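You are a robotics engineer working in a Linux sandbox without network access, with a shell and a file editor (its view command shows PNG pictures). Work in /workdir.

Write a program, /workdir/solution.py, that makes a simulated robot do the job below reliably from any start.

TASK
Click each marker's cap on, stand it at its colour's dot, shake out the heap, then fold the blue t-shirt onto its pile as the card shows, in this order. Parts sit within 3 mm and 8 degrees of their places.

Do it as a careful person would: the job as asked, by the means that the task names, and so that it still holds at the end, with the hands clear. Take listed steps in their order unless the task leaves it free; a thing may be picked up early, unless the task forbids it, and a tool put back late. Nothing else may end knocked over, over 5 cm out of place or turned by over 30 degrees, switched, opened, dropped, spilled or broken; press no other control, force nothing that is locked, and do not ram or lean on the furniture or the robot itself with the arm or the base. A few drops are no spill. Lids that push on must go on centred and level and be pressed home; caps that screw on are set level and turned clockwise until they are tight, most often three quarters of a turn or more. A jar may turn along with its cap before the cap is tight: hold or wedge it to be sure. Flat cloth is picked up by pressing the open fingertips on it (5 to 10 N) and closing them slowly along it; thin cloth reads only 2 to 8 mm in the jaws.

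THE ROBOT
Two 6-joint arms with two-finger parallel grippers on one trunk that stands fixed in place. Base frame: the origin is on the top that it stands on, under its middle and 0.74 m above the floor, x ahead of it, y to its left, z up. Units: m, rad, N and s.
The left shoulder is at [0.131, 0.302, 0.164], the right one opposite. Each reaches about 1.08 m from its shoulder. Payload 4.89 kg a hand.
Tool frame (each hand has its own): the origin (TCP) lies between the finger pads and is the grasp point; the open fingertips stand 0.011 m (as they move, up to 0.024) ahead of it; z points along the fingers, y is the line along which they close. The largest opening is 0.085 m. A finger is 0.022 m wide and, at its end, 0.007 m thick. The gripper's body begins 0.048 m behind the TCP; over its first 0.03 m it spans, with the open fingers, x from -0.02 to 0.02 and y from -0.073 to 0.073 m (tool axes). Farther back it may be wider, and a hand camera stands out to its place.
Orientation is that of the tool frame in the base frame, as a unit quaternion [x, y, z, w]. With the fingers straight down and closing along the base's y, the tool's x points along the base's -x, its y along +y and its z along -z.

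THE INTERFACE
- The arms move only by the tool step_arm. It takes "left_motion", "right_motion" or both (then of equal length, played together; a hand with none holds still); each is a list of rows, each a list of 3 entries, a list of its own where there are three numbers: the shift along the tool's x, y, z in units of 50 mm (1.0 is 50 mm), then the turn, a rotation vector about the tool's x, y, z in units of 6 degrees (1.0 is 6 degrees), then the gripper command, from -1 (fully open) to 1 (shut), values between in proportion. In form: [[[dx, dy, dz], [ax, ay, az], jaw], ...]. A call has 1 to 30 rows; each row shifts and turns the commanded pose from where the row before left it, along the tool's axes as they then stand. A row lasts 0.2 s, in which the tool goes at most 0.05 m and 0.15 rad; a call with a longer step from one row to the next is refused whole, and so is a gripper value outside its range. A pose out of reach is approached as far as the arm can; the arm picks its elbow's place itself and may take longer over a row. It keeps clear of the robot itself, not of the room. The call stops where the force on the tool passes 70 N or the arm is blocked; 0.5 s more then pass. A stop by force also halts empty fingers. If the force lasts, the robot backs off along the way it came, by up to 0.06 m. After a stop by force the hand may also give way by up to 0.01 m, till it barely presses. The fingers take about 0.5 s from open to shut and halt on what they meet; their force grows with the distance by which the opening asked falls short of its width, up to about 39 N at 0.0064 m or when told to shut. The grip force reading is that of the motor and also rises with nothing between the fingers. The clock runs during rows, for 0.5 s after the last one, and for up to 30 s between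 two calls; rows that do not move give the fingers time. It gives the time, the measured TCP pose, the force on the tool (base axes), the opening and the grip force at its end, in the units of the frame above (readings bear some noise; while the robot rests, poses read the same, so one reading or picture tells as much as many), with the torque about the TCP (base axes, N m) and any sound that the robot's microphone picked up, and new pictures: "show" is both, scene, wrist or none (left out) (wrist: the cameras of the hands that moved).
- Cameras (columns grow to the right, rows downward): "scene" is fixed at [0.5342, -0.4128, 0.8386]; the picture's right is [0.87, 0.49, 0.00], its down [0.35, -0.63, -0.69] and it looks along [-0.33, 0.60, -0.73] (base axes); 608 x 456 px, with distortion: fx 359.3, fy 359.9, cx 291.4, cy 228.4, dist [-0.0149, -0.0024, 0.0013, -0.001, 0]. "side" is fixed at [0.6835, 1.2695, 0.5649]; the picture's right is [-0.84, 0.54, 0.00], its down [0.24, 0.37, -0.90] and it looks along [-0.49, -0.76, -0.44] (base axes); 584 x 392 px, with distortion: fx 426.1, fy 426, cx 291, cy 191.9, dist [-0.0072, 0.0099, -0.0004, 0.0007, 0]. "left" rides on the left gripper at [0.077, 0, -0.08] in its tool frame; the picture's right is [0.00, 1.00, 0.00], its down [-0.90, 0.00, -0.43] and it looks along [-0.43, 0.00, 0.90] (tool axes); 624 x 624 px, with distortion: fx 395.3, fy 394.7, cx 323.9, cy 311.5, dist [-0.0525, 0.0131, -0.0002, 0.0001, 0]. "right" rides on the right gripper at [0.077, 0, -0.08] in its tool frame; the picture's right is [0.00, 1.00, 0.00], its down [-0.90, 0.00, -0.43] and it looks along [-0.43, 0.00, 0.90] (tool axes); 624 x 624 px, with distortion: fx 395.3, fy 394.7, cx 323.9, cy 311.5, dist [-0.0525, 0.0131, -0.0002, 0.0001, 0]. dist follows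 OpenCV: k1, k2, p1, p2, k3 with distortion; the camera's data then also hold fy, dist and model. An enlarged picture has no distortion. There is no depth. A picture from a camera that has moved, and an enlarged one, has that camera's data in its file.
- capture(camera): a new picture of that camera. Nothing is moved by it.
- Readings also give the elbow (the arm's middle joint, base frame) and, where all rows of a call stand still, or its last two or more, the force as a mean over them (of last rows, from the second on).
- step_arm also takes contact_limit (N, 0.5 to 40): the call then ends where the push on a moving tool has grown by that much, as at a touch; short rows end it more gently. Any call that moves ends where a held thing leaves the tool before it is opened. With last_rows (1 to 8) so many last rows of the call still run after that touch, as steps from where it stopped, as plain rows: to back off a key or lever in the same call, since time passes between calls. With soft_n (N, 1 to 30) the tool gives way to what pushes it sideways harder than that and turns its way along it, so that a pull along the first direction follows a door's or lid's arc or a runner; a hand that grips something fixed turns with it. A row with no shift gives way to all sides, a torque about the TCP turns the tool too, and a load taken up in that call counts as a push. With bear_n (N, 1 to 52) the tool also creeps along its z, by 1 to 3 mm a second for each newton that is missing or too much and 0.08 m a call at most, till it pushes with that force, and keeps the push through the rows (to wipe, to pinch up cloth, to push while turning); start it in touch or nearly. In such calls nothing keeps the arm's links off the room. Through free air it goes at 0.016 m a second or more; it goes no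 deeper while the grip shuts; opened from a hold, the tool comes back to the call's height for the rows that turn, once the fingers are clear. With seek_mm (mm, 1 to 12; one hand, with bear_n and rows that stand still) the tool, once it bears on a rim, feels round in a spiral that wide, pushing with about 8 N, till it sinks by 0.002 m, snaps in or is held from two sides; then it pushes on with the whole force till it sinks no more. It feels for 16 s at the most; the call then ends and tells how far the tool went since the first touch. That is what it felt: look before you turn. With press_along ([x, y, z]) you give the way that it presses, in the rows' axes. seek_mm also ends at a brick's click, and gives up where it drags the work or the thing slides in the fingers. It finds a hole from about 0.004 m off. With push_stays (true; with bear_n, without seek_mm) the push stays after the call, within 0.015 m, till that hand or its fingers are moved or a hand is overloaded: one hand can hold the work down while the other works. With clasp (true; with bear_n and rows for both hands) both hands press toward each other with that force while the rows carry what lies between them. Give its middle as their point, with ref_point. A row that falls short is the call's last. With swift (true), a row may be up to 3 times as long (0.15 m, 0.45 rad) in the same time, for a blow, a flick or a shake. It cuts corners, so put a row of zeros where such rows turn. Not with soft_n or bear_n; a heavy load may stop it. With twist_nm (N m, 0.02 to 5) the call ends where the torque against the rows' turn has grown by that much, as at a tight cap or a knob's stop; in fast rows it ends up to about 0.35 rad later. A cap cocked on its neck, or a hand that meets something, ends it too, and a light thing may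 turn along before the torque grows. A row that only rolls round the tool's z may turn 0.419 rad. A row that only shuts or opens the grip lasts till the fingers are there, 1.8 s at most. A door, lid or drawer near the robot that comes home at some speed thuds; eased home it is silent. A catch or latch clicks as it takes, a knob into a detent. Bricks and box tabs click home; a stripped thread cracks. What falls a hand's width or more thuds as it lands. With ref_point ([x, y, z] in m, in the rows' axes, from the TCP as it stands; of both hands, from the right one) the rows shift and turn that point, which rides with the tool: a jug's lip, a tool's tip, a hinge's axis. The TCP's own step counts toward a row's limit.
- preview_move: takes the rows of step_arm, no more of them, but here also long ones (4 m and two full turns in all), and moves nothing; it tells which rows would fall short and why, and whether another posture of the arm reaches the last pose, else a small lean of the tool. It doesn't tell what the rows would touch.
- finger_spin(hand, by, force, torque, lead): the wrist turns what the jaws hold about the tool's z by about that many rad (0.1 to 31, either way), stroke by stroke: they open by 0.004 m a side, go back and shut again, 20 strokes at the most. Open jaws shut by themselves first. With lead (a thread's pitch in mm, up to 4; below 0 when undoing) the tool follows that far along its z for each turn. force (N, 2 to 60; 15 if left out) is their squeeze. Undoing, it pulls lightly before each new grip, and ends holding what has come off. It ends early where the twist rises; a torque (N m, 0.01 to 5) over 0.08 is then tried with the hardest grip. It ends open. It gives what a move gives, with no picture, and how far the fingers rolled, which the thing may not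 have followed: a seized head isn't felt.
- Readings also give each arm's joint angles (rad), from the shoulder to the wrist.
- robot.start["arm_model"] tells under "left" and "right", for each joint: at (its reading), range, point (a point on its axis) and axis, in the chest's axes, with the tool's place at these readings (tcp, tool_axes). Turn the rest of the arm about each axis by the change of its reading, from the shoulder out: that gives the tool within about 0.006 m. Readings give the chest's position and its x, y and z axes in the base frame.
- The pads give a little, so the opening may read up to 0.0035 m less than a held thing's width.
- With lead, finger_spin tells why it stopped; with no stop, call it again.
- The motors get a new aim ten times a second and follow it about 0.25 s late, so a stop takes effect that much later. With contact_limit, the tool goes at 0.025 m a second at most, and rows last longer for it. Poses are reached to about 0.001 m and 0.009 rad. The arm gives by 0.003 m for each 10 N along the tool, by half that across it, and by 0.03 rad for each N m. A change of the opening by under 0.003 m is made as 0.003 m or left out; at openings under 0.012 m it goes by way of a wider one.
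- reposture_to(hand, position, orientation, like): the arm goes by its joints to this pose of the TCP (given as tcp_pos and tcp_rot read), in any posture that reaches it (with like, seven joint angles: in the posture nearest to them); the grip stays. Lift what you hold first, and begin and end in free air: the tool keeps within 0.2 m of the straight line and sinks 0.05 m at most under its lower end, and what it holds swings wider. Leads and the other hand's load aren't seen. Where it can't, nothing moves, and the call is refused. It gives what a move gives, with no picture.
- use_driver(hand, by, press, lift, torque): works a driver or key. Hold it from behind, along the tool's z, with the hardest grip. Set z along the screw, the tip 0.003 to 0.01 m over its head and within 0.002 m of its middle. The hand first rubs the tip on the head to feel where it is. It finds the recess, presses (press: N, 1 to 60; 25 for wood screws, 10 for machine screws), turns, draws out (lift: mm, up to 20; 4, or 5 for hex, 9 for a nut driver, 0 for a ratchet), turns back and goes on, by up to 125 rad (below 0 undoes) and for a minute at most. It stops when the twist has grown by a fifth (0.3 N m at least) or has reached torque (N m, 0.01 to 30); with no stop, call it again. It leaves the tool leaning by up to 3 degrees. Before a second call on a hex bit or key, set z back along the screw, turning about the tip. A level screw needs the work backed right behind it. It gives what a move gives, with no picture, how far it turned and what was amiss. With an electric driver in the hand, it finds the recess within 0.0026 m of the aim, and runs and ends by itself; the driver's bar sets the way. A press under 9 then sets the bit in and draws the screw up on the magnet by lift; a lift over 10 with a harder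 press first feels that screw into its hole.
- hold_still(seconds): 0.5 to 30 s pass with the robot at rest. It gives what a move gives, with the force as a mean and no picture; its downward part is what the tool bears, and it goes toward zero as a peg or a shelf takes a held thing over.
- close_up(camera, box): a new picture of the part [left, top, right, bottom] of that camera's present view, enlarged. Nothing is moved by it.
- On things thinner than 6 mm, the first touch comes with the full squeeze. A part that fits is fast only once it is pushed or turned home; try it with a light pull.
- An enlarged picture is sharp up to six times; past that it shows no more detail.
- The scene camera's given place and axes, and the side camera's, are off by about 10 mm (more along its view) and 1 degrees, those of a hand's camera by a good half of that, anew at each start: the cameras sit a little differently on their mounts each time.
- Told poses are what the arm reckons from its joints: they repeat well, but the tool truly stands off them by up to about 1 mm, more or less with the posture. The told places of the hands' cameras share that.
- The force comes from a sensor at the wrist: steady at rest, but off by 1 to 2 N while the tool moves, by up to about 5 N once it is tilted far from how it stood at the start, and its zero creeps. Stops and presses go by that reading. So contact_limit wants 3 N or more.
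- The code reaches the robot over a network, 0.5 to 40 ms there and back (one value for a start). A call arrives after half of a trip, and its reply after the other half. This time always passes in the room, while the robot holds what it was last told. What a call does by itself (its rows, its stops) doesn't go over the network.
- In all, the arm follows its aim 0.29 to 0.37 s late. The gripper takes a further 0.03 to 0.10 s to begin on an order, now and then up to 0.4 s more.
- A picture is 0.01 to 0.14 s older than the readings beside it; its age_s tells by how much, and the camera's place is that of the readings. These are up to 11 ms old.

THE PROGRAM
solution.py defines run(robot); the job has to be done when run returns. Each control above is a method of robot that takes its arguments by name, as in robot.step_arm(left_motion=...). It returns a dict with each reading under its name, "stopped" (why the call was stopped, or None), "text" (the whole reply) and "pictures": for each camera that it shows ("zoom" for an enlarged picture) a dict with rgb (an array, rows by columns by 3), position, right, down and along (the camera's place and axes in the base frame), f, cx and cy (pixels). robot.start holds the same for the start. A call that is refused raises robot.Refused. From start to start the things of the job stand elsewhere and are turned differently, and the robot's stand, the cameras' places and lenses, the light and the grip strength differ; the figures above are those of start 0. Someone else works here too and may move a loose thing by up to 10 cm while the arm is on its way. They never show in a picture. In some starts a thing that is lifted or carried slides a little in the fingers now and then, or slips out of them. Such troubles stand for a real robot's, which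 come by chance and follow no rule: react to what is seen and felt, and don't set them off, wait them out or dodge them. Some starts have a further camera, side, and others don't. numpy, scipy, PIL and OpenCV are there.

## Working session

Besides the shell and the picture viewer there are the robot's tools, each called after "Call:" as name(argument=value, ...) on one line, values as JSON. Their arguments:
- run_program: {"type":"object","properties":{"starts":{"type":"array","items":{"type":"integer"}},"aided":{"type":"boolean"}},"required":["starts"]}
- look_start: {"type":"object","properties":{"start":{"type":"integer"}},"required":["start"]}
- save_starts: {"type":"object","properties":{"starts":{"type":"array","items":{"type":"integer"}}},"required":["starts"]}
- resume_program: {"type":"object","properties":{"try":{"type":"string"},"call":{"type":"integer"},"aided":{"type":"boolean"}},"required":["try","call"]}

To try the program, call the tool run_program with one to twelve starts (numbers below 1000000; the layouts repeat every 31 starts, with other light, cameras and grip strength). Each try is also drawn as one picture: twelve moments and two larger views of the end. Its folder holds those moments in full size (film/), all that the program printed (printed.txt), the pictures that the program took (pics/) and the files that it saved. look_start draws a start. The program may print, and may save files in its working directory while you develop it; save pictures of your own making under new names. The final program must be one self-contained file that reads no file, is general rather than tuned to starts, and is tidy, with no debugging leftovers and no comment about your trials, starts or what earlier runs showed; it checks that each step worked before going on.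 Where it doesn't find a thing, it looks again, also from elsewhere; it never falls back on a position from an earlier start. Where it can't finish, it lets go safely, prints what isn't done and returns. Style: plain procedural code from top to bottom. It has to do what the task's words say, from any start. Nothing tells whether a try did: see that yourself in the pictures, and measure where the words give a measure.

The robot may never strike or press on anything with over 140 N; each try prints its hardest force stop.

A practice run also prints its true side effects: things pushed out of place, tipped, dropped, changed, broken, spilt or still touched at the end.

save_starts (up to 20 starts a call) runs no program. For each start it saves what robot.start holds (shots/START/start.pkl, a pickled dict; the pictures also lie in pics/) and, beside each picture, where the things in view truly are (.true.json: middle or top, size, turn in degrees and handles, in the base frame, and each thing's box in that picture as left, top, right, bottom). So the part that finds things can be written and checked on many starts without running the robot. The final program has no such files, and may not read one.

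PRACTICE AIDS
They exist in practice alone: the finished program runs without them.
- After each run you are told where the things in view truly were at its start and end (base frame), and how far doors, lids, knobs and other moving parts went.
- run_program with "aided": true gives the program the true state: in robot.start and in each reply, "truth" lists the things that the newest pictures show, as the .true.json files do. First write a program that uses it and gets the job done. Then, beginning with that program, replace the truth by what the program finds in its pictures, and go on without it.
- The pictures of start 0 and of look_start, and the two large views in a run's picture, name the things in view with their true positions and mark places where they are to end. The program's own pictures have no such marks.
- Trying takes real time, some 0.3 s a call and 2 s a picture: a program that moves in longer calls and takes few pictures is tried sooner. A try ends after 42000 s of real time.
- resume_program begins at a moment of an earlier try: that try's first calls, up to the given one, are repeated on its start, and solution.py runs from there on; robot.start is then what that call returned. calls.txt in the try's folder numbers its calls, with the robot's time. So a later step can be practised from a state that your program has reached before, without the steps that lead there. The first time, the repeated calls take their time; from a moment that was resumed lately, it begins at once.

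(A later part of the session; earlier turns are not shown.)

Call:
run_program(starts=[190,194,195,196,197,205,208,209,199,188,186,187], aided=true)

```text
start 190: the program ran to its end; ended at 355 s after 141 calls; force stops 0; side effects: none; picture: runs/082_start190/film.png
truly, at the start (base frame, m): red marker middle [0.34, -0.021, 0.017], turned 105.0 degrees; yellow marker middle [0.45, -0.021, 0.017], turned 105.0 degrees; green marker middle [0.285, -0.021, 0.017], turned 105.0 degrees; purple marker middle [0.395, -0.021, 0.017], turned 105.0 degrees; red marker cap middle [0.179, -0.015, 0.019], turned -179.0 degrees; yellow marker cap middle [0.12, 0.053, 0.019], turned 173.0 degrees; green marker cap middle [0.21, -0.052, 0.03], turned -90.0 degrees; purple marker cap middle [0.109, -0.055, 0.019], turned 76.0 degrees; blue t-shirt middle [-0.03, 1.029, -0.005], its own corners (two of the hem, then the upper outer ends) [[-0.036, 0.948, -0.038], [-0.053, 1.025, -0.039], [0.069, 1.044, -0.039], [-0.104, 0.97, -0.037]], the middle of its top edge [0.024, 1.12, -0.038], 17% lying open; folded blue t-shirt middle [0.35, 0.181, 0.04], turned 91.0 degrees; folded blue t-shirt middle [0.342, 0.176, 0.019], turned 89.0 degrees; class board middle [0.285, 0.098, 0.011], turned 90.0 degrees
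truly, at the end (base frame, m): red marker middle [0.34, -0.021, 0.017], turned 105.0 degrees; yellow marker middle [0.45, -0.021, 0.017], turned 105.0 degrees; green marker middle [0.285, -0.021, 0.017], turned 105.0 degrees; purple marker middle [0.395, -0.021, 0.017], turned 105.0 degrees; red marker cap middle [0.179, -0.015, 0.019], turned -179.0 degrees; yellow marker cap middle [0.12, 0.053, 0.019], turned 173.0 degrees; green marker cap middle [0.21, -0.052, 0.03], turned -90.0 degrees; purple marker cap middle [0.109, -0.055, 0.019], turned 76.0 degrees; blue t-shirt middle [0.293, 0.625, 0.003], its own corners (two of the hem, then the upper outer ends) [[0.5, 0.408, 0.008], [0.166, 0.349, 0.01], [0.011, 0.688, 0.006], [0.539, 0.798, 0.003]], the middle of its top edge [0.252, 0.836, 0.002], 97% lying open; folded blue t-shirt middle [0.35, 0.181, 0.04], turned 91.0 degrees; folded blue t-shirt middle [0.342, 0.176, 0.019], turned 89.0 degrees; marker block middle [0.127, 0.208, 0.029], turned 90.0 degrees

start 194: the program ran to its end; ended at 404 s after 161 calls; force stops 0; side effects: none; picture: runs/082_start194/film.png
truly, at the start (base frame, m): red marker middle [0.34, -0.021, 0.017], turned 104.0 degrees; yellow marker middle [0.45, -0.021, 0.017], turned 104.0 degrees; green marker middle [0.285, -0.021, 0.017], turned 104.0 degrees; purple marker middle [0.395, -0.021, 0.017], turned 104.0 degrees; red marker cap middle [0.195, -0.006, 0.019], turned 179.0 degrees; yellow marker cap middle [0.107, 0.014, 0.019], turned -2.0 degrees; green marker cap middle [0.231, -0.048, 0.019], turned 180.0 degrees; purple marker cap middle [0.062, -0.045, 0.01], turned 178.0 degrees; blue t-shirt middle [-0.023, 1.049, -0.005], its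 own corners (two of the hem, then the upper outer ends) [[-0.032, 0.969, -0.038], [-0.046, 1.046, -0.039], [0.077, 1.06, -0.039], [-0.099, 0.993, -0.037]], the middle of its top edge [0.035, 1.139, -0.038], 17% lying open; folded blue t-shirt middle [0.35, 0.181, 0.04], turned 91.0 degrees; folded blue t-shirt middle [0.342, 0.176, 0.019], turned 89.0 degrees; class board middle [0.285, 0.098, 0.011], turned 90.0 degrees; marker block middle [0.127, 0.208, 0.029], turned 90.0 degrees
truly, at the end (base frame, m): red marker middle [0.34, -0.021, 0.017], turned 104.0 degrees; yellow marker middle [0.45, -0.021, 0.017], turned 104.0 degrees; green marker middle [0.285, -0.021, 0.017], turned 104.0 degrees; purple marker middle [0.395, -0.021, 0.017], turned 104.0 degrees; red marker cap middle [0.195, -0.006, 0.019], turned 179.0 degrees; yellow marker cap middle [0.107, 0.014, 0.019], turned -2.0 degrees; green marker cap middle [0.231, -0.048, 0.019], turned 180.0 degrees; purple marker cap middle [0.062, -0.045, 0.01], turned 178.0 degrees; blue t-shirt middle [0.242, 0.553, 0.007], its own corners (two of the hem, then the upper outer ends) [[-0.033, 0.688, 0.002], [0.265, 0.815, 0.011], [0.485, 0.525, 0.009], [0.295, 0.53, 0.001]], the middle of its top edge [0.3, 0.355, 0.005], 68% lying open; folded blue t-shirt middle [0.35, 0.181, 0.04], turned 91.0 degrees; folded blue t-shirt middle [0.342, 0.176, 0.019], turned 89.0 degrees; marker block middle [0.127, 0.208, 0.029], turned 90.0 degrees

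start 195: the program ran to its end; ended at 368 s after 146 calls; force stops 0; side effects: none; picture: runs/082_start195/film.png
truly, at the start (base frame, m): red marker middle [0.34, -0.021, 0.017], turned 104.0 degrees; yellow marker middle [0.45, -0.021, 0.017], turned 104.0 degrees; green marker middle [0.285, -0.021, 0.017], turned 104.0 degrees; purple marker middle [0.395, -0.021, 0.017], turned 104.0 degrees; red marker cap middle [0.183, -0.016, 0.018], turned -169.0 degrees; yellow marker cap middle [0.026, 0.076, 0.01], turned -1.0 degrees; green marker cap middle [0.237, -0.048, 0.018], turned 147.0 degrees; purple marker cap middle [0.092, -0.055, 0.018], turned 51.0 degrees; blue t-shirt middle [-0.003, 1.051, -0.005], its own corners (two of the hem, then the upper outer ends) [[-0.005, 0.971, -0.038], [-0.026, 1.046, -0.039], [0.095, 1.071, -0.039], [-0.074, 0.989, -0.037]], the middle of its top edge [0.046, 1.146, -0.038], 17% lying open; folded blue t-shirt middle [0.35, 0.181, 0.04], turned 91.0 degrees; folded blue t-shirt middle [0.342, 0.176, 0.019], turned 89.0 degrees; class board middle [0.285, 0.098, 0.011], turned 90.0 degrees; marker block middle [0.127, 0.208, 0.029], turned 90.0 degrees
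truly, at the end (base frame, m): red marker middle [0.34, -0.021, 0.017], turned 104.0 degrees; yellow marker middle [0.45, -0.021, 0.017], turned 104.0 degrees; green marker middle [0.285, -0.021, 0.017], turned 104.0 degrees; purple marker middle [0.395, -0.021, 0.017], turned 104.0 degrees; red marker cap middle [0.183, -0.016, 0.018], turned -169.0 degrees; yellow marker cap middle [0.026, 0.076, 0.01], turned -1.0 degrees; green marker cap middle [0.237, -0.048, 0.018], turned 147.0 degrees; purple marker cap middle [0.092, -0.055, 0.018], turned 51.0 degrees; blue t-shirt middle [0.284, 0.636, 0.004], its own corners (two of the hem, then the upper outer ends) [[0.172, 0.372, 0.01], [0.49, 0.431, 0.009], [0.525, 0.804, 0.008], [0.009, 0.697, 0.001]], the middle of its top edge [0.266, 0.81, 0.002], 92% lying open; folded blue t-shirt middle [0.35, 0.181, 0.04], turned 91.0 degrees; folded blue t-shirt middle [0.342, 0.176, 0.019], turned 89.0 degrees; marker block middle [0.127, 0.208, 0.029], turned 90.0 degrees

start 196: the program ran to its end; ended at 350 s after 152 calls; force stops 0; side effects: class tee is still touched; picture: runs/082_start196/film.png
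truly, at the start (base frame, m): red marker middle [0.34, -0.021, 0.017], turned 105.0 degrees; yellow marker middle [0.45, -0.021, 0.017], turned 105.0 degrees; green marker middle [0.285, -0.021, 0.017], turned 105.0 degrees; purple marker middle [0.395, -0.021, 0.017], turned 105.0 degrees; red marker cap middle [0.18, -0.014, 0.019], turned -38.0 degrees; yellow marker cap middle [0.118, 0.01, 0.019], turned 107.0 degrees; green marker cap middle [0.236, -0.082, 0.019], turned 177.0 degrees; purple marker cap middle [0.155, -0.065, 0.019], turned -113.0 degrees; blue t-shirt middle [-0.029, 1.059, -0.005], its own corners (two of the hem, then the upper outer ends) [[-0.031, 0.978, -0.038], [-0.052, 1.053, -0.039], [0.069, 1.077, -0.039], [-0.101, 0.996, -0.037]], the middle of its top edge [0.021, 1.152, -0.038], 17% lying open; folded blue t-shirt middle [0.35, 0.181, 0.04], turned 91.0 degrees; folded blue t-shirt middle [0.342, 0.176, 0.019], turned 89.0 degrees; class board middle [0.285, 0.098, 0.011], turned 90.0 degrees; marker block middle [0.127, 0.208, 0.029], turned 90.0 degrees
truly, at the end (base frame, m): red marker middle [0.34, -0.021, 0.017], turned 105.0 degrees; yellow marker middle [0.45, -0.021, 0.017], turned 105.0 degrees; green marker middle [0.285, -0.021, 0.017], turned 105.0 degrees; purple marker middle [0.395, -0.021, 0.017], turned 105.0 degrees; red marker cap middle [0.18, -0.014, 0.019], turned -38.0 degrees; yellow marker cap middle [0.118, 0.01, 0.019], turned 107.0 degrees; green marker cap middle [0.236, -0.082, 0.019], turned 177.0 degrees; purple marker cap middle [0.155, -0.065, 0.019], turned -113.0 degrees; blue t-shirt middle [0.28, 0.601, 0.004], its own corners (two of the hem, then the upper outer ends) [[0.464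, 0.378, 0.009], [0.157, 0.335, 0.018], [0.002, 0.701, 0.005], [0.542, 0.728, -0.002]], the middle of its top edge [0.268, 0.81, 0.002], 93% lying open; folded blue t-shirt middle [0.35, 0.181, 0.04], turned 91.0 degrees; folded blue t-shirt middle [0.342, 0.176, 0.019], turned 89.0 degrees; marker block middle [0.127, 0.208, 0.029], turned 90.0 degrees

start 197: the program ran to its end; ended at 405 s after 160 calls; force stops 0; side effects: none; picture: runs/082_start197/film.png
truly, at the start (base frame, m): red marker middle [0.34, -0.021, 0.017], turned 105.0 degrees; yellow marker middle [0.45, -0.021, 0.017], turned 105.0 degrees; green marker middle [0.285, -0.021, 0.017], turned 105.0 degrees; purple marker middle [0.395, -0.021, 0.017], turned 105.0 degrees; red marker cap middle [0.16, 0.089, 0.019], turned 120.0 degrees; yellow marker cap middle [0.11, 0.078, 0.019], turned -112.0 degrees; green marker cap middle [0.247, -0.061, 0.019], turned 97.0 degrees; purple marker cap middle [0.09, -0.077, 0.019], turned 57.0 degrees; blue t-shirt middle [0.059, 1.055, -0.005], its own corners (two of the hem, then the upper outer ends) [[0.063, 0.974, -0.038], [0.037, 1.048, -0.039], [0.155, 1.081, -0.039], [-0.007, 0.987, -0.037]], the middle of its top edge [0.101, 1.152, -0.038], 17% lying open; folded blue t-shirt middle [0.35, 0.181, 0.04], turned 91.0 degrees; folded blue t-shirt middle [0.342, 0.176, 0.019], turned 89.0 degrees; class board middle [0.285, 0.098, 0.011], turned 90.0 degrees
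truly, at the end (base frame, m): red marker middle [0.34, -0.021, 0.017], turned 105.0 degrees; yellow marker middle [0.45, -0.021, 0.017], turned 105.0 degrees; green marker middle [0.285, -0.021, 0.017], turned 105.0 degrees; purple marker middle [0.395, -0.021, 0.017], turned 105.0 degrees; red marker cap middle [0.16, 0.089, 0.019], turned 120.0 degrees; yellow marker cap middle [0.11, 0.078, 0.019], turned -112.0 degrees; green marker cap middle [0.247, -0.061, 0.019], turned 97.0 degrees; purple marker cap middle [0.09, -0.077, 0.019], turned 57.0 degrees; blue t-shirt middle [0.277, 0.588, 0.004], its own corners (two of the hem, then the upper outer ends) [[0.448, 0.38, 0.005], [0.186, 0.333, 0.006], [0.001, 0.686, 0.006], [0.537, 0.716, 0.008]], the middle of its top edge [0.261, 0.794, 0.002], 91% lying open; folded blue t-shirt middle [0.35, 0.181, 0.04], turned 91.0 degrees; folded blue t-shirt middle [0.342, 0.176, 0.019], turned 89.0 degrees; marker block middle [0.127, 0.208, 0.029], turned 90.0 degrees

start 205: the program ran to its end; ended at 346 s after 141 calls; force stops 0; side effects: class tee is still touched; picture: runs/082_start205/film.png
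truly, at the start (base frame, m): red marker middle [0.34, -0.021, 0.017], turned 105.0 degrees; yellow marker middle [0.45, -0.021, 0.017], turned 105.0 degrees; green marker middle [0.285, -0.021, 0.017], turned 105.0 degrees; purple marker middle [0.395, -0.021, 0.017], turned 105.0 degrees; red marker cap middle [0.187, 0.008, 0.018], turned -179.0 degrees; yellow marker cap middle [0.1, 0.012, 0.018], turned 61.0 degrees; green marker cap middle [0.213, -0.083, 0.019], turned 45.0 degrees; purple marker cap middle [0.132, -0.085, 0.018], turned 72.0 degrees; blue t-shirt middle [0.072, 1.036, -0.005], its own corners (two of the hem, then the upper outer ends) [[0.07, 0.956, -0.038], [0.049, 1.031, -0.039], [0.17, 1.056, -0.039], [0.001, 0.973, -0.037]], the middle of its top edge [0.121, 1.131, -0.038], 17% lying open; folded blue t-shirt middle [0.35, 0.181, 0.04], turned 91.0 degrees; folded blue t-shirt middle [0.342, 0.176, 0.019], turned 89.0 degrees; class board middle [0.285, 0.098, 0.011], turned 90.0 degrees; marker block middle [0.127, 0.208, 0.029], turned 90.0 degrees
truly, at the end (base frame, m): red marker middle [0.34, -0.021, 0.017], turned 105.0 degrees; yellow marker middle [0.45, -0.021, 0.017], turned 105.0 degrees; green marker middle [0.285, -0.021, 0.017], turned 105.0 degrees; purple marker middle [0.395, -0.021, 0.017], turned 105.0 degrees; red marker cap middle [0.187, 0.008, 0.018], turned -179.0 degrees; yellow marker cap middle [0.1, 0.012, 0.018], turned 61.0 degrees; green marker cap middle [0.213, -0.083, 0.019], turned 45.0 degrees; purple marker cap middle [0.132, -0.085, 0.018], turned 72.0 degrees; blue t-shirt middle [0.271, 0.596, 0.004], its own corners (two of the hem, then the upper outer ends) [[0.469, 0.41, 0.003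], [0.174, 0.379, 0.014], [-0.012, 0.691, 0.006], [0.53, 0.721, 0.006]], the middle of its top edge [0.252, 0.801, 0.002], 91% lying open; folded blue t-shirt middle [0.35, 0.181, 0.04], turned 91.0 degrees; folded blue t-shirt middle [0.342, 0.176, 0.019], turned 89.0 degrees; marker block middle [0.127, 0.208, 0.029], turned 90.0 degrees

start 208: the program ran to its end; ended at 343 s after 143 calls; force stops 0; side effects: none; picture: runs/082_start208/film.png
truly, at the start (base frame, m): red marker middle [0.34, -0.021, 0.017], turned 105.0 degrees; yellow marker middle [0.45, -0.021, 0.017], turned 105.0 degrees; green marker middle [0.285, -0.021, 0.017], turned 105.0 degrees; purple marker middle [0.395, -0.021, 0.017], turned 105.0 degrees; red marker cap middle [0.25, 0.001, 0.019], turned 178.0 degrees; yellow marker cap middle [0.176, 0.099, 0.019], turned 95.0 degrees; green marker cap middle [0.21, -0.052, 0.03], turned -90.0 degrees; purple marker cap middle [0.112, -0.061, 0.019], turned 93.0 degrees; blue t-shirt middle [0.002, 1.05, -0.005], its own corners (two of the hem, then the upper outer ends) [[-0.014, 0.971, -0.038], [-0.021, 1.049, -0.039], [0.102, 1.052, -0.039], [-0.079, 1.001, -0.037]], the middle of its top edge [0.068, 1.134, -0.038], 17% lying open; folded blue t-shirt middle [0.35, 0.181, 0.04], turned 91.0 degrees; folded blue t-shirt middle [0.342, 0.176, 0.019], turned 89.0 degrees; class board middle [0.285, 0.098, 0.011], turned 90.0 degrees; marker block middle [0.127, 0.208, 0.029], turned 90.0 degrees
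truly, at the end (base frame, m): red marker middle [0.34, -0.021, 0.017], turned 105.0 degrees; yellow marker middle [0.45, -0.021, 0.017], turned 105.0 degrees; green marker middle [0.285, -0.021, 0.017], turned 105.0 degrees; purple marker middle [0.395, -0.021, 0.017], turned 105.0 degrees; red marker cap middle [0.25, 0.001, 0.019], turned 178.0 degrees; yellow marker cap middle [0.176, 0.099, 0.019], turned 95.0 degrees; green marker cap middle [0.21, -0.052, 0.03], turned -90.0 degrees; purple marker cap middle [0.112, -0.061, 0.019], turned 93.0 degrees; blue t-shirt middle [0.245, 0.561, 0.006], its own corners (two of the hem, then the upper outer ends) [[0.369, 0.682, 0.002], [0.386, 0.382, 0.002], [0.457, 0.586, 0.004], [0.015, 0.717, 0.011]], the middle of its top edge [0.205, 0.706, 0.002], 53% lying open; folded blue t-shirt middle [0.35, 0.181, 0.04], turned 91.0 degrees; folded blue t-shirt middle [0.342, 0.176, 0.019], turned 89.0 degrees; marker block middle [0.127, 0.208, 0.029], turned 90.0 degrees

start 209: the program ran to its end; ended at 411 s after 157 calls; force stops 0; side effects: none; picture: runs/082_start209/film.png
truly, at the start (base frame, m): red marker middle [0.34, -0.021, 0.017], turned 105.0 degrees; yellow marker middle [0.45, -0.021, 0.017], turned 105.0 degrees; green marker middle [0.285, -0.021, 0.017], turned 105.0 degrees; purple marker middle [0.395, -0.021, 0.017], turned 105.0 degrees; red marker cap middle [0.206, -0.005, 0.019], turned -121.0 degrees; yellow marker cap middle [0.112, 0.04, 0.019], turned -88.0 degrees; green marker cap middle [0.139, -0.09, 0.019], turned 165.0 degrees; purple marker cap middle [0.093, -0.131, 0.009], turned -88.0 degrees; blue t-shirt middle [0.017, 1.054, -0.005], its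 own corners (two of the hem, then the upper outer ends) [[0.004, 0.974, -0.038], [-0.006, 1.052, -0.039], [0.117, 1.059, -0.039], [-0.062, 1.002, -0.037]], the middle of its top edge [0.079, 1.14, -0.038], 17% lying open; folded blue t-shirt middle [0.35, 0.181, 0.04], turned 91.0 degrees; folded blue t-shirt middle [0.342, 0.176, 0.019], turned 89.0 degrees; class board middle [0.285, 0.098, 0.011], turned 90.0 degrees; marker block middle [0.127, 0.208, 0.029], turned 90.0 degrees
truly, at the end (base frame, m): red marker middle [0.34, -0.021, 0.017], turned 105.0 degrees; yellow marker middle [0.45, -0.021, 0.017], turned 105.0 degrees; green marker middle [0.285, -0.021, 0.017], turned 105.0 degrees; purple marker middle [0.395, -0.021, 0.017], turned 105.0 degrees; red marker cap middle [0.206, -0.005, 0.019], turned -121.0 degrees; yellow marker cap middle [0.112, 0.04, 0.019], turned -88.0 degrees; green marker cap middle [0.139, -0.09, 0.019], turned 165.0 degrees; purple marker cap middle [0.093, -0.131, 0.009], turned -88.0 degrees; blue t-shirt middle [0.195, 0.632, 0.008], its own corners (two of the hem, then the upper outer ends) [[0.35, 0.672, 0.005], [0.364, 0.372, 0.007], [0.386, 0.754, 0.011], [0.033, 0.758, 0.004]], the middle of its top edge [0.139, 0.711, 0.002], 51% lying open; folded blue t-shirt middle [0.35, 0.181, 0.04], turned 91.0 degrees; folded blue t-shirt middle [0.342, 0.176, 0.019], turned 89.0 degrees; marker block middle [0.127, 0.208, 0.029], turned 90.0 degrees

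start 199: the program ran to its end; ended at 446 s after 168 calls; force stops 0; side effects: none; picture: runs/082_start199/film.png
truly, at the start (base frame, m): red marker middle [0.34, -0.221, 0.017], turned 104.0 degrees; yellow marker middle [0.45, -0.221, 0.017], turned 104.0 degrees; green marker middle [0.285, -0.221, 0.017], turned 104.0 degrees; purple marker middle [0.395, -0.221, 0.017], turned 104.0 degrees; red marker cap middle [0.249, -0.187, 0.019], turned -38.0 degrees; yellow marker cap middle [0.175, -0.146, 0.019], turned 115.0 degrees; green marker cap middle [0.239, -0.286, 0.019], turned -7.0 degrees; purple marker cap middle [0.166, -0.249, 0.019], turned -95.0 degrees; blue t-shirt middle [0.022, 0.857, -0.005], its own corners (two of the hem, then the upper outer ends) [[0.016, 0.776, -0.038], [-0.001, 0.853, -0.039], [0.121, 0.872, -0.039], [-0.052, 0.798, -0.037]], the middle of its top edge [0.076, 0.948, -0.038], 17% lying open; folded blue t-shirt middle [0.35, -0.019, 0.04], turned 91.0 degrees; folded blue t-shirt middle [0.342, -0.024, 0.019], turned 89.0 degrees; class board middle [0.285, -0.102, 0.011], turned 90.0 degrees; marker block middle [0.127, 0.008, 0.029], turned 90.0 degrees
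truly, at the end (base frame, m): red marker middle [0.34, -0.221, 0.017], turned 104.0 degrees; yellow marker middle [0.45, -0.221, 0.017], turned 104.0 degrees; green marker middle [0.285, -0.221, 0.017], turned 104.0 degrees; purple marker middle [0.395, -0.221, 0.017], turned 104.0 degrees; red marker cap middle [0.249, -0.187, 0.019], turned -38.0 degrees; yellow marker cap middle [0.175, -0.146, 0.019], turned 115.0 degrees; green marker cap middle [0.239, -0.286, 0.019], turned -7.0 degrees; purple marker cap middle [0.166, -0.249, 0.019], turned -95.0 degrees; blue t-shirt middle [0.218, 0.553, 0.009], its own corners (two of the hem, then the upper outer ends) [[0.407, 0.397, 0.002], [0.422, 0.464, 0.006], [0.23, 0.714, -0.007], [0.237, 0.679, 0.001]], the middle of its top edge [-0.017, 0.65, 0.013], 55% lying open; rag middle [0.099, 1.064, -0.015], its own corners [[0.035, 1.041, -0.032], [0.099, 0.982, -0.021], [0.046, 1.025, 0.019], [0.112, 1.176, -0.039]], 21% lying open; folded blue t-shirt middle [0.35, -0.019, 0.04], turned 91.0 degrees; folded blue t-shirt middle [0.342, -0.024, 0.019], turned 89.0 degrees

start 188: the program ran to its end; ended at 377 s after 142 calls; force stops 0; side effects: none; picture: runs/082_start188/film.png
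truly, at the start (base frame, m): red marker middle [0.39, -0.071, 0.017], turned 105.0 degrees; yellow marker middle [0.5, -0.071, 0.017], turned 105.0 degrees; green marker middle [0.335, -0.071, 0.017], turned 105.0 degrees; purple marker middle [0.445, -0.071, 0.017], turned 105.0 degrees; red marker cap middle [0.225, 0.04, 0.019], turned -49.0 degrees; yellow marker cap middle [0.143, 0.018, 0.019], turned 164.0 degrees; green marker cap middle [0.289, -0.096, 0.019], turned 138.0 degrees; purple marker cap middle [0.189, -0.084, 0.019], turned 59.0 degrees; blue t-shirt middle [0.11, 1.012, -0.005], its own corners (two of the hem, then the upper outer ends) [[0.102, 0.932, -0.038], [0.088, 1.009, -0.039], [0.21, 1.023, -0.039], [0.034, 0.956, -0.037]], the middle of its top edge [0.168, 1.102, -0.038], 17% lying open; folded blue t-shirt middle [0.4, 0.131, 0.04], turned 91.0 degrees; folded blue t-shirt middle [0.392, 0.126, 0.019], turned 89.0 degrees; class board middle [0.335, 0.048, 0.011], turned 90.0 degrees; marker block middle [0.177, 0.158, 0.029], turned 90.0 degrees
truly, at the end (base frame, m): red marker middle [0.39, -0.071, 0.017], turned 105.0 degrees; yellow marker middle [0.5, -0.071, 0.017], turned 105.0 degrees; green marker middle [0.335, -0.071, 0.017], turned 105.0 degrees; purple marker middle [0.445, -0.071, 0.017], turned 105.0 degrees; red marker cap middle [0.225, 0.04, 0.019], turned -49.0 degrees; yellow marker cap middle [0.143, 0.018, 0.019], turned 164.0 degrees; green marker cap middle [0.289, -0.096, 0.019], turned 138.0 degrees; purple marker cap middle [0.189, -0.084, 0.019], turned 59.0 degrees; blue t-shirt middle [0.331, 0.578, 0.003], its own corners (two of the hem, then the upper outer ends) [[0.222, 0.295, 0.011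], [0.548, 0.374, 0.013], [0.57, 0.755, 0.003], [0.045, 0.637, 0.008]], the middle of its top edge [0.292, 0.78, 0.002], 97% lying open; folded blue t-shirt middle [0.4, 0.131, 0.04], turned 91.0 degrees; folded blue t-shirt middle [0.392, 0.126, 0.019], turned 89.0 degrees; marker block middle [0.177, 0.158, 0.029], turned 90.0 degrees

start 186: the program ran to its end; ended at 460 s after 173 calls; force stops 0; side effects: none; picture: runs/082_start186/film.png
truly, at the start (base frame, m): red marker middle [0.34, -0.121, 0.017], turned 105.0 degrees; yellow marker middle [0.45, -0.121, 0.017], turned 105.0 degrees; green marker middle [0.285, -0.121, 0.017], turned 105.0 degrees; purple marker middle [0.395, -0.121, 0.017], turned 105.0 degrees; red marker cap middle [0.172, -0.002, 0.019], turned 171.0 degrees; yellow marker cap middle [0.1, -0.115, 0.019], turned -92.0 degrees; green marker cap middle [0.25, -0.17, 0.019], turned -82.0 degrees; purple marker cap middle [0.097, -0.161, 0.019], turned 22.0 degrees; blue t-shirt middle [0.051, 0.949, -0.005], its own corners (two of the hem, then the upper outer ends) [[0.031, 0.87, -0.038], [0.028, 0.948, -0.039], [0.151, 0.946, -0.039], [-0.032, 0.903, -0.037]], the middle of its top edge [0.12, 1.029, -0.038], 17% lying open; folded blue t-shirt middle [0.35, 0.081, 0.04], turned 91.0 degrees; folded blue t-shirt middle [0.342, 0.076, 0.019], turned 89.0 degrees; class board middle [0.285, -0.002, 0.011], turned 90.0 degrees; marker block middle [0.127, 0.108, 0.029], turned 90.0 degrees
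truly, at the end (base frame, m): red marker middle [0.34, -0.121, 0.017], turned 105.0 degrees; yellow marker middle [0.45, -0.121, 0.017], turned 105.0 degrees; green marker middle [0.285, -0.121, 0.017], turned 105.0 degrees; purple marker middle [0.395, -0.121, 0.017], turned 105.0 degrees; red marker cap middle [0.172, -0.002, 0.019], turned 171.0 degrees; yellow marker cap middle [0.1, -0.115, 0.019], turned -92.0 degrees; green marker cap middle [0.25, -0.17, 0.019], turned -82.0 degrees; purple marker cap middle [0.097, -0.161, 0.019], turned 22.0 degrees; blue t-shirt middle [0.295, 0.566, 0.003], its own corners (two of the hem, then the upper outer ends) [[0.507, 0.35, 0.01], [0.168, 0.313, 0.022], [0.008, 0.626, 0.005], [0.539, 0.742, 0.002]], the middle of its top edge [0.251, 0.775, 0.002], 96% lying open; folded blue t-shirt middle [0.35, 0.081, 0.04], turned 91.0 degrees

start 187: the program ran to its end; ended at 419 s after 163 calls; force stops 0; side effects: none; picture: runs/082_start187/film.png
truly, at the start (base frame, m): red marker middle [0.34, -0.121, 0.017], turned 104.0 degrees; yellow marker middle [0.45, -0.121, 0.017], turned 104.0 degrees; green marker middle [0.285, -0.121, 0.017], turned 104.0 degrees; purple marker middle [0.395, -0.121, 0.017], turned 104.0 degrees; red marker cap middle [0.175, -0.004, 0.018], turned 82.0 degrees; yellow marker cap middle [0.137, -0.036, 0.018], turned -166.0 degrees; green marker cap middle [0.228, -0.165, 0.019], turned 161.0 degrees; purple marker cap middle [0.03, -0.103, 0.01], turned -60.0 degrees; blue t-shirt middle [0.052, 0.956, -0.005], its own corners (two of the hem, then the upper outer ends) [[0.037, 0.877, -0.038], [0.029, 0.954, -0.039], [0.152, 0.96, -0.039], [-0.028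, 0.905, -0.037]], the middle of its top edge [0.116, 1.041, -0.038], 17% lying open; folded blue t-shirt middle [0.35, 0.081, 0.04], turned 91.0 degrees; folded blue t-shirt middle [0.342, 0.076, 0.019], turned 89.0 degrees; class board middle [0.285, -0.002, 0.011], turned 90.0 degrees; marker block middle [0.127, 0.108, 0.029], turned 90.0 degrees
truly, at the end (base frame, m): red marker middle [0.34, -0.121, 0.017], turned 104.0 degrees; yellow marker middle [0.45, -0.121, 0.017], turned 104.0 degrees; green marker middle [0.285, -0.121, 0.017], turned 104.0 degrees; purple marker middle [0.395, -0.121, 0.017], turned 104.0 degrees; red marker cap middle [0.175, -0.004, 0.018], turned 82.0 degrees; yellow marker cap middle [0.137, -0.036, 0.018], turned -166.0 degrees; green marker cap middle [0.228, -0.165, 0.019], turned 161.0 degrees; purple marker cap middle [0.03, -0.103, 0.01], turned -60.0 degrees; blue t-shirt middle [0.224, 0.55, 0.005], its own corners (two of the hem, then the upper outer ends) [[0.195, 0.6, 0.002], [-0.045, 0.638, 0.014], [0.296, 0.81, 0.001], [0.348, 0.287, 0.019]], the middle of its top edge [0.418, 0.549, 0.002], 72% lying open; folded blue t-shirt middle [0.35, 0.081, 0.04], turned 91.0 degrees; folded blue t-shirt middle [0.342, 0.076, 0.019], turned 89.0 degrees
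```

```bash
cd /workdir && ls && ls src && wc -l src/*.py && python lg2.py 082 | head -150
```

```text
__pycache__
all.py
all2.py
aside.py
both.py
both2.py
cal.py
cal2.py
cal3.py
chk.py
dev.sh
dry.py
dry2.py
dry3.py
dry4.py
dry5.py
drym.py
e79.py
e_.py
ed.py
fake.py
feas.py
feas2.py
feas3.py
final.py
geo.py
lg.sh
lg2.py
lgm.py
meet.py
mk.sh
off.py
pics
pile.py
ptop.py
reach2.py
reach3.py
rep.py
runs
shots
solution.py
src
start0
stats.py
t1.py
t10.py
t11.py
t2.py
t20.py
t21.py
t22.py
t23.py
t24.py
t25.py
t26.py
t27.py
t3.py
t30.py
t31.py
t32.py
t33.py
t34.py
t35.py
t36.py
t4.py
t40.py
t41.py
t42.py
t5.py
t50.py
t51.py
t52.py
t53.py
t54.py
t55.py
t56.py
t57.py
t58.py
t59.py
t6.py
t60.py
t61.py
t62.py
t63.py
t64.py
t65.py
t66.py
t67.py
t68.py
t69.py
t7.py
t70.py
t71.py
t72.py
t73.py
t74.py
t75.py
t76.py
t77.py
t78.py
t79.py
t8.py
t80.py
t81.py
t82.py
t83.py
t84.py
t9.py
tm.py
tmp
tools.py
top.py
trace.py
tsee.py
vis.py
b1.py
b2.py
b3.py
b4.py
b5.py
base.py
c1.py
cam.py
cloth.py
cloth_v1.py
cloth_v10.py
cloth_v2.py
cloth_v3.py
cloth_v4.py
cloth_v5.py
cloth_v6.py
cloth_v7.py
cloth_v8.py
cloth_v9.py
dbg.py
e1.py
e2.py
e3.py
e4.py
e5.py
e6.py
e7.py
e8.py
e9.py
f1.py
f2.py
f3.py
fold.py
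fold_v1.py
g1.py
g2.py
g3.py
g4.py
g5.py
g6.py
g7.py
h1.py
kin.py
kin_old.py
kin_v1.py
kin_v2.py
kin_v3.py
kin_v4.py
m1.py
main.py
markers.py
markers_v1.py
markers_v2.py
markers_v3.py
q1.py
rods.py
rods_v1.py
rods_v2.py
see.py
see_v1.py
see_v2.py
see_v3.py
shirt.py
shirt_v1.py
shirt_v2.py
shirt_v3.py
shirt_v4.py
shirt_v5.py
shirt_v6.py
shirt_v7.py
shirt_v8.py
x1.py
x2.py
x3.py
x4.py
x5.py
y1.py
y2.py
y3.py
z1.py
z2.py
z3.py
    14 src/b1.py
    30 src/b2.py
    87 src/b3.py
    27 src/b4.py
    28 src/b5.py
   155 src/base.py
    64 src/c1.py
   110 src/cam.py
   186 src/cloth.py
   149 src/cloth_v1.py
   186 src/cloth_v10.py
   123 src/cloth_v2.py
   146 src/cloth_v3.py
   148 src/cloth_v4.py
   156 src/cloth_v5.py
   156 src/cloth_v6.py
   166 src/cloth_v7.py
   166 src/cloth_v8.py
   184 src/cloth_v9.py
   184 src/dbg.py
    33 src/e1.py
    24 src/e2.py
    51 src/e3.py
    37 src/e4.py
    31 src/e5.py
    45 src/e6.py
    89 src/e7.py
    51 src/e8.py
    64 src/e9.py
    71 src/f1.py
    34 src/f2.py
    34 src/f3.py
   151 src/fold.py
   159 src/fold_v1.py
    88 src/g1.py
    91 src/g2.py
    55 src/g3.py
    14 src/g4.py
    52 src/g5.py
    84 src/g6.py
    65 src/g7.py
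   117 src/h1.py
   187 src/kin.py
    67 src/kin_old.py
   125 src/kin_v1.py
   166 src/kin_v2.py
   182 src/kin_v3.py
   185 src/kin_v4.py
    13 src/m1.py
    35 src/main.py
   500 src/markers.py
   296 src/markers_v1.py
   460 src/markers_v2.py
   484 src/markers_v3.py
    20 src/q1.py
   102 src/rods.py
    96 src/rods_v1.py
    96 src/rods_v2.py
   155 src/see.py
   138 src/see_v1.py
   139 src/see_v2.py
   142 src/see_v3.py
   477 src/shirt.py
   284 src/shirt_v1.py
   302 src/shirt_v2.py
   328 src/shirt_v3.py
   396 src/shirt_v4.py
   405 src/shirt_v5.py
   435 src/shirt_v6.py
   449 src/shirt_v7.py
   471 src/shirt_v8.py
    20 src/x1.py
    18 src/x2.py
    52 src/x3.py
    48 src/x4.py
   134 src/x5.py
    17 src/y1.py
    17 src/y2.py
    39 src/y3.py
    92 src/z1.py
    52 src/z2.py
    35 src/z3.py
 11564 total
== 082_start186 Pl0=40@47 Pr-15=16@86 L0.47/0.46 
  <0.00d 83:0.00 88:0.00> Pl0=20@147 Pr0=0@181 Pr0=40@192 L0.56/0.54 
  <0.00d 73:1.00 70:0.89> Pl0=20@248 Pr0=16@281 L0.60/0.59 
  <0.00u 118:0.00 66:0.00> Pl0=29@335 Pr-30=20@370 L0.57/0.56 
  <0.00u 88:1.00 80:0.21> Pr46=23,l-15=40@432 
  <0.88d 101:1.00 100:1.00>
== 082_start187 Pl0=61@50 Pr45=17@82 L0.51/0.47 
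  <0.00u 86:1.00 76:0.32> Pr30=27,l0=20@126 
  <0.97d 99:0.96 97:1.00> Pl0=24@172 Pr0=20@205 L0.59/0.58 
  <0.00u 121:0.00 62:0.00> Pl0=24@259 Pr0=24@292 L0.55/0.51 
  <0.00u 104:0.00 120:0.00> Pl0=31@349 Pr0=24@382 L0.54/0.54 
  <0.41d 123:0.00 68:0.00>
== 082_start188 Pl0=65@50 Pr0=27@88 L0.49/0.47 
  <0.00u 95:1.00 76:0.00> Pr15=51,l14=35@140 
  <0.67d 102:1.00 95:0.89> Pl0=19@180 Pr15=16@218 L0.59/0.59 
  <0.00d 125:0.00 73:0.00> Pl0=24@267 Pr15=19@306 L0.57/0.56 
  <0.39d 100:0.21 69:0.09> Pr15=27,l14=24@350 
  <0.00u 102:0.96 103:0.62>
== 082_start190 Pl0=34@47 Pr46=19@80 L0.47/0.45 
  <0.00u 91:0.09 63:0.55> !STUCK the shirts corner isnt where it should be [spread, hem_hold, corner_at] 106.4! 
  <0.00u 91:0.09 63:0.55> Pl0=23@139 Pr0=8@176 Pr0=42@188 L0.49/0.48 
  <0.00d 128:0.00 92:0.00> Pl0=23@240 Pr-15=27@275 L0.59/0.58 
  <0.00u 88:1.00 79:0.55> Pr45=23,l45=19@325 
  <0.95d 105:1.00 99:1.00>
== 082_start194 Pl0=54@49 Pr45=24@80 L0.50/0.48 
  <0.00u 87:1.00 101:0.00> Pr45=51,l-30=20@125 
  <0.90d 95:1.00 94:1.00> Pl0=20@173 Pr15=54@205 L0.59/0.55 
  <0.00d 125:0.00 63:0.00> Pl0=17@248 Pr15=17@284 L0.52/0.53 
  <0.34d 108:0.00 68:0.00> Pl0=20@337 Pr15=24@372 L0.52/0.51 
  <0.00d 97:0.00 79:0.00>
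== 082_start195 Pl0=43@47 Pr45=20@79 L0.47/0.44 
  <0.00u 96:1.00 76:0.09> Pr15=7,l15=16@119 Pr15=36,l15=16@130 
  <0.91d 97:1.00 99:1.00> Pl0=20@179 Pr0=40@213 L0.57/0.57 
  <0.00d 118:0.00 71:0.00> Pl0=40@260 Pr14=52@293 L0.60/0.57 
  <0.43d 98:0.66 67:0.09> Pr45=23,l15=20@337 
  <0.00u 102:1.00 85:0.32>
== 082_start196 Pl0=48@47 Pr45=0@78 Pr45=19@88 L0.51/0.48 
  <0.00u 91:1.00 71:0.00> Pr30=17,l0=24@131 
  <0.94d 104:1.00 104:1.00> Pl0=24@180 Pr15=24@206 L0.60/0.58 
  <0.00u 127:0.00 88:0.00> Pl0=24@248 Pr0=24@277 L0.57/0.57 
  <0.00u 98:1.00 79:0.77> Pr15=36,l15=17@321 
  <0.71d 96:1.00 90:1.00>
== 082_start197 Pl0=73@48 Pr31=35@84 L0.47/0.45 
  <0.00d 83:0.00 93:0.00> Pl-15=24@135 Pr-15=24@169 L0.58/0.55 
  <0.00d 78:1.00 74:1.00> Pl-15=20@217 Pr30=20@255 L0.53/0.55 
  <0.00d 129:0.00 73:0.00> Pl0=24@303 Pr-16=24@334 L0.51/0.50 
  <0.00u 95:1.00 99:0.21> Pr15=24,l15=20@377 
  <0.72d 95:1.00 90:0.77>
== 082_start199 Pl0=28@48 Pr0=20@82 L0.48/0.41 
  <0.00d 97:0.04 79:0.00> Pr15=24,l15=20@127 
  <0.00u 121:0.00 88:0.21> Pl0=20@180 Pr15=20@218 L0.52/0.54 
  <0.38d 106:0.00 113:0.00> Pl0=28@270 Pr15=28@309 L0.49/0.49 
  <0.00u 91:0.00 84:0.00> Pl0=28@367 Pr0=32@407 L0.54/0.50 
  <0.00u 116:0.00 72:0.00>
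== 082_start205 Pl0=68@50 Pr45=20@83 L0.50/0.49 
  <0.00u 87:1.00 101:0.00> Pr46=32,l45=16@129 
  <0.93d 100:1.00 96:1.00> Pl0=20@177 Pr16=32@206 L0.59/0.59 
  <0.27d 114:0.00 60:0.00> Pl0=24@248 Pr30=36@281 L0.50/0.49 
  <0.00u 100:1.00 91:0.43> Pr15=32,l15=28@318 
  <0.67d 97:1.00 90:1.00>
== 082_start208 Pl0=48@45 Pr16=24@76 L0.46/0.46 
  <0.00d 85:0.00 92:0.00> Pl0=24@125 Pr31=27@152 L0.60/0.58 
  <0.00d 84:1.00 80:1.00> Pl15=24@192 Pr30=24@218 L0.61/0.60 
  <0.00u 128:0.00 94:0.00> Pl0=24@258 Pr0=60@295 L0.51/0.51 
  <0.00u 87:0.32 123:0.00> !STUCK the shirts corner isnt where it should be [spread, hem_hold, corner_at] 329.5! 
  <0.00u 87:0.32 86:0.00>
== 082_start209 Pl0=61@50 Pr30=19@80 L0.48/0.48 
  <0.00u 90:1.00 99:0.00> Pr46=48,l-30=29@127 
  <0.89d 102:1.00 97:1.00> Pl0=19@175 Pr16=61@214 L0.59/0.59 
  <0.00d 120:0.00 75:0.00> Pl0=26@260 Pr15=48@298 L0.44/0.49 
  <0.00d 71:0.00 74:0.00> Pl-15=67@357 Pr15=26@385 L0.53/0.52 
  <0.33d 102:0.00 82:0.00>
```

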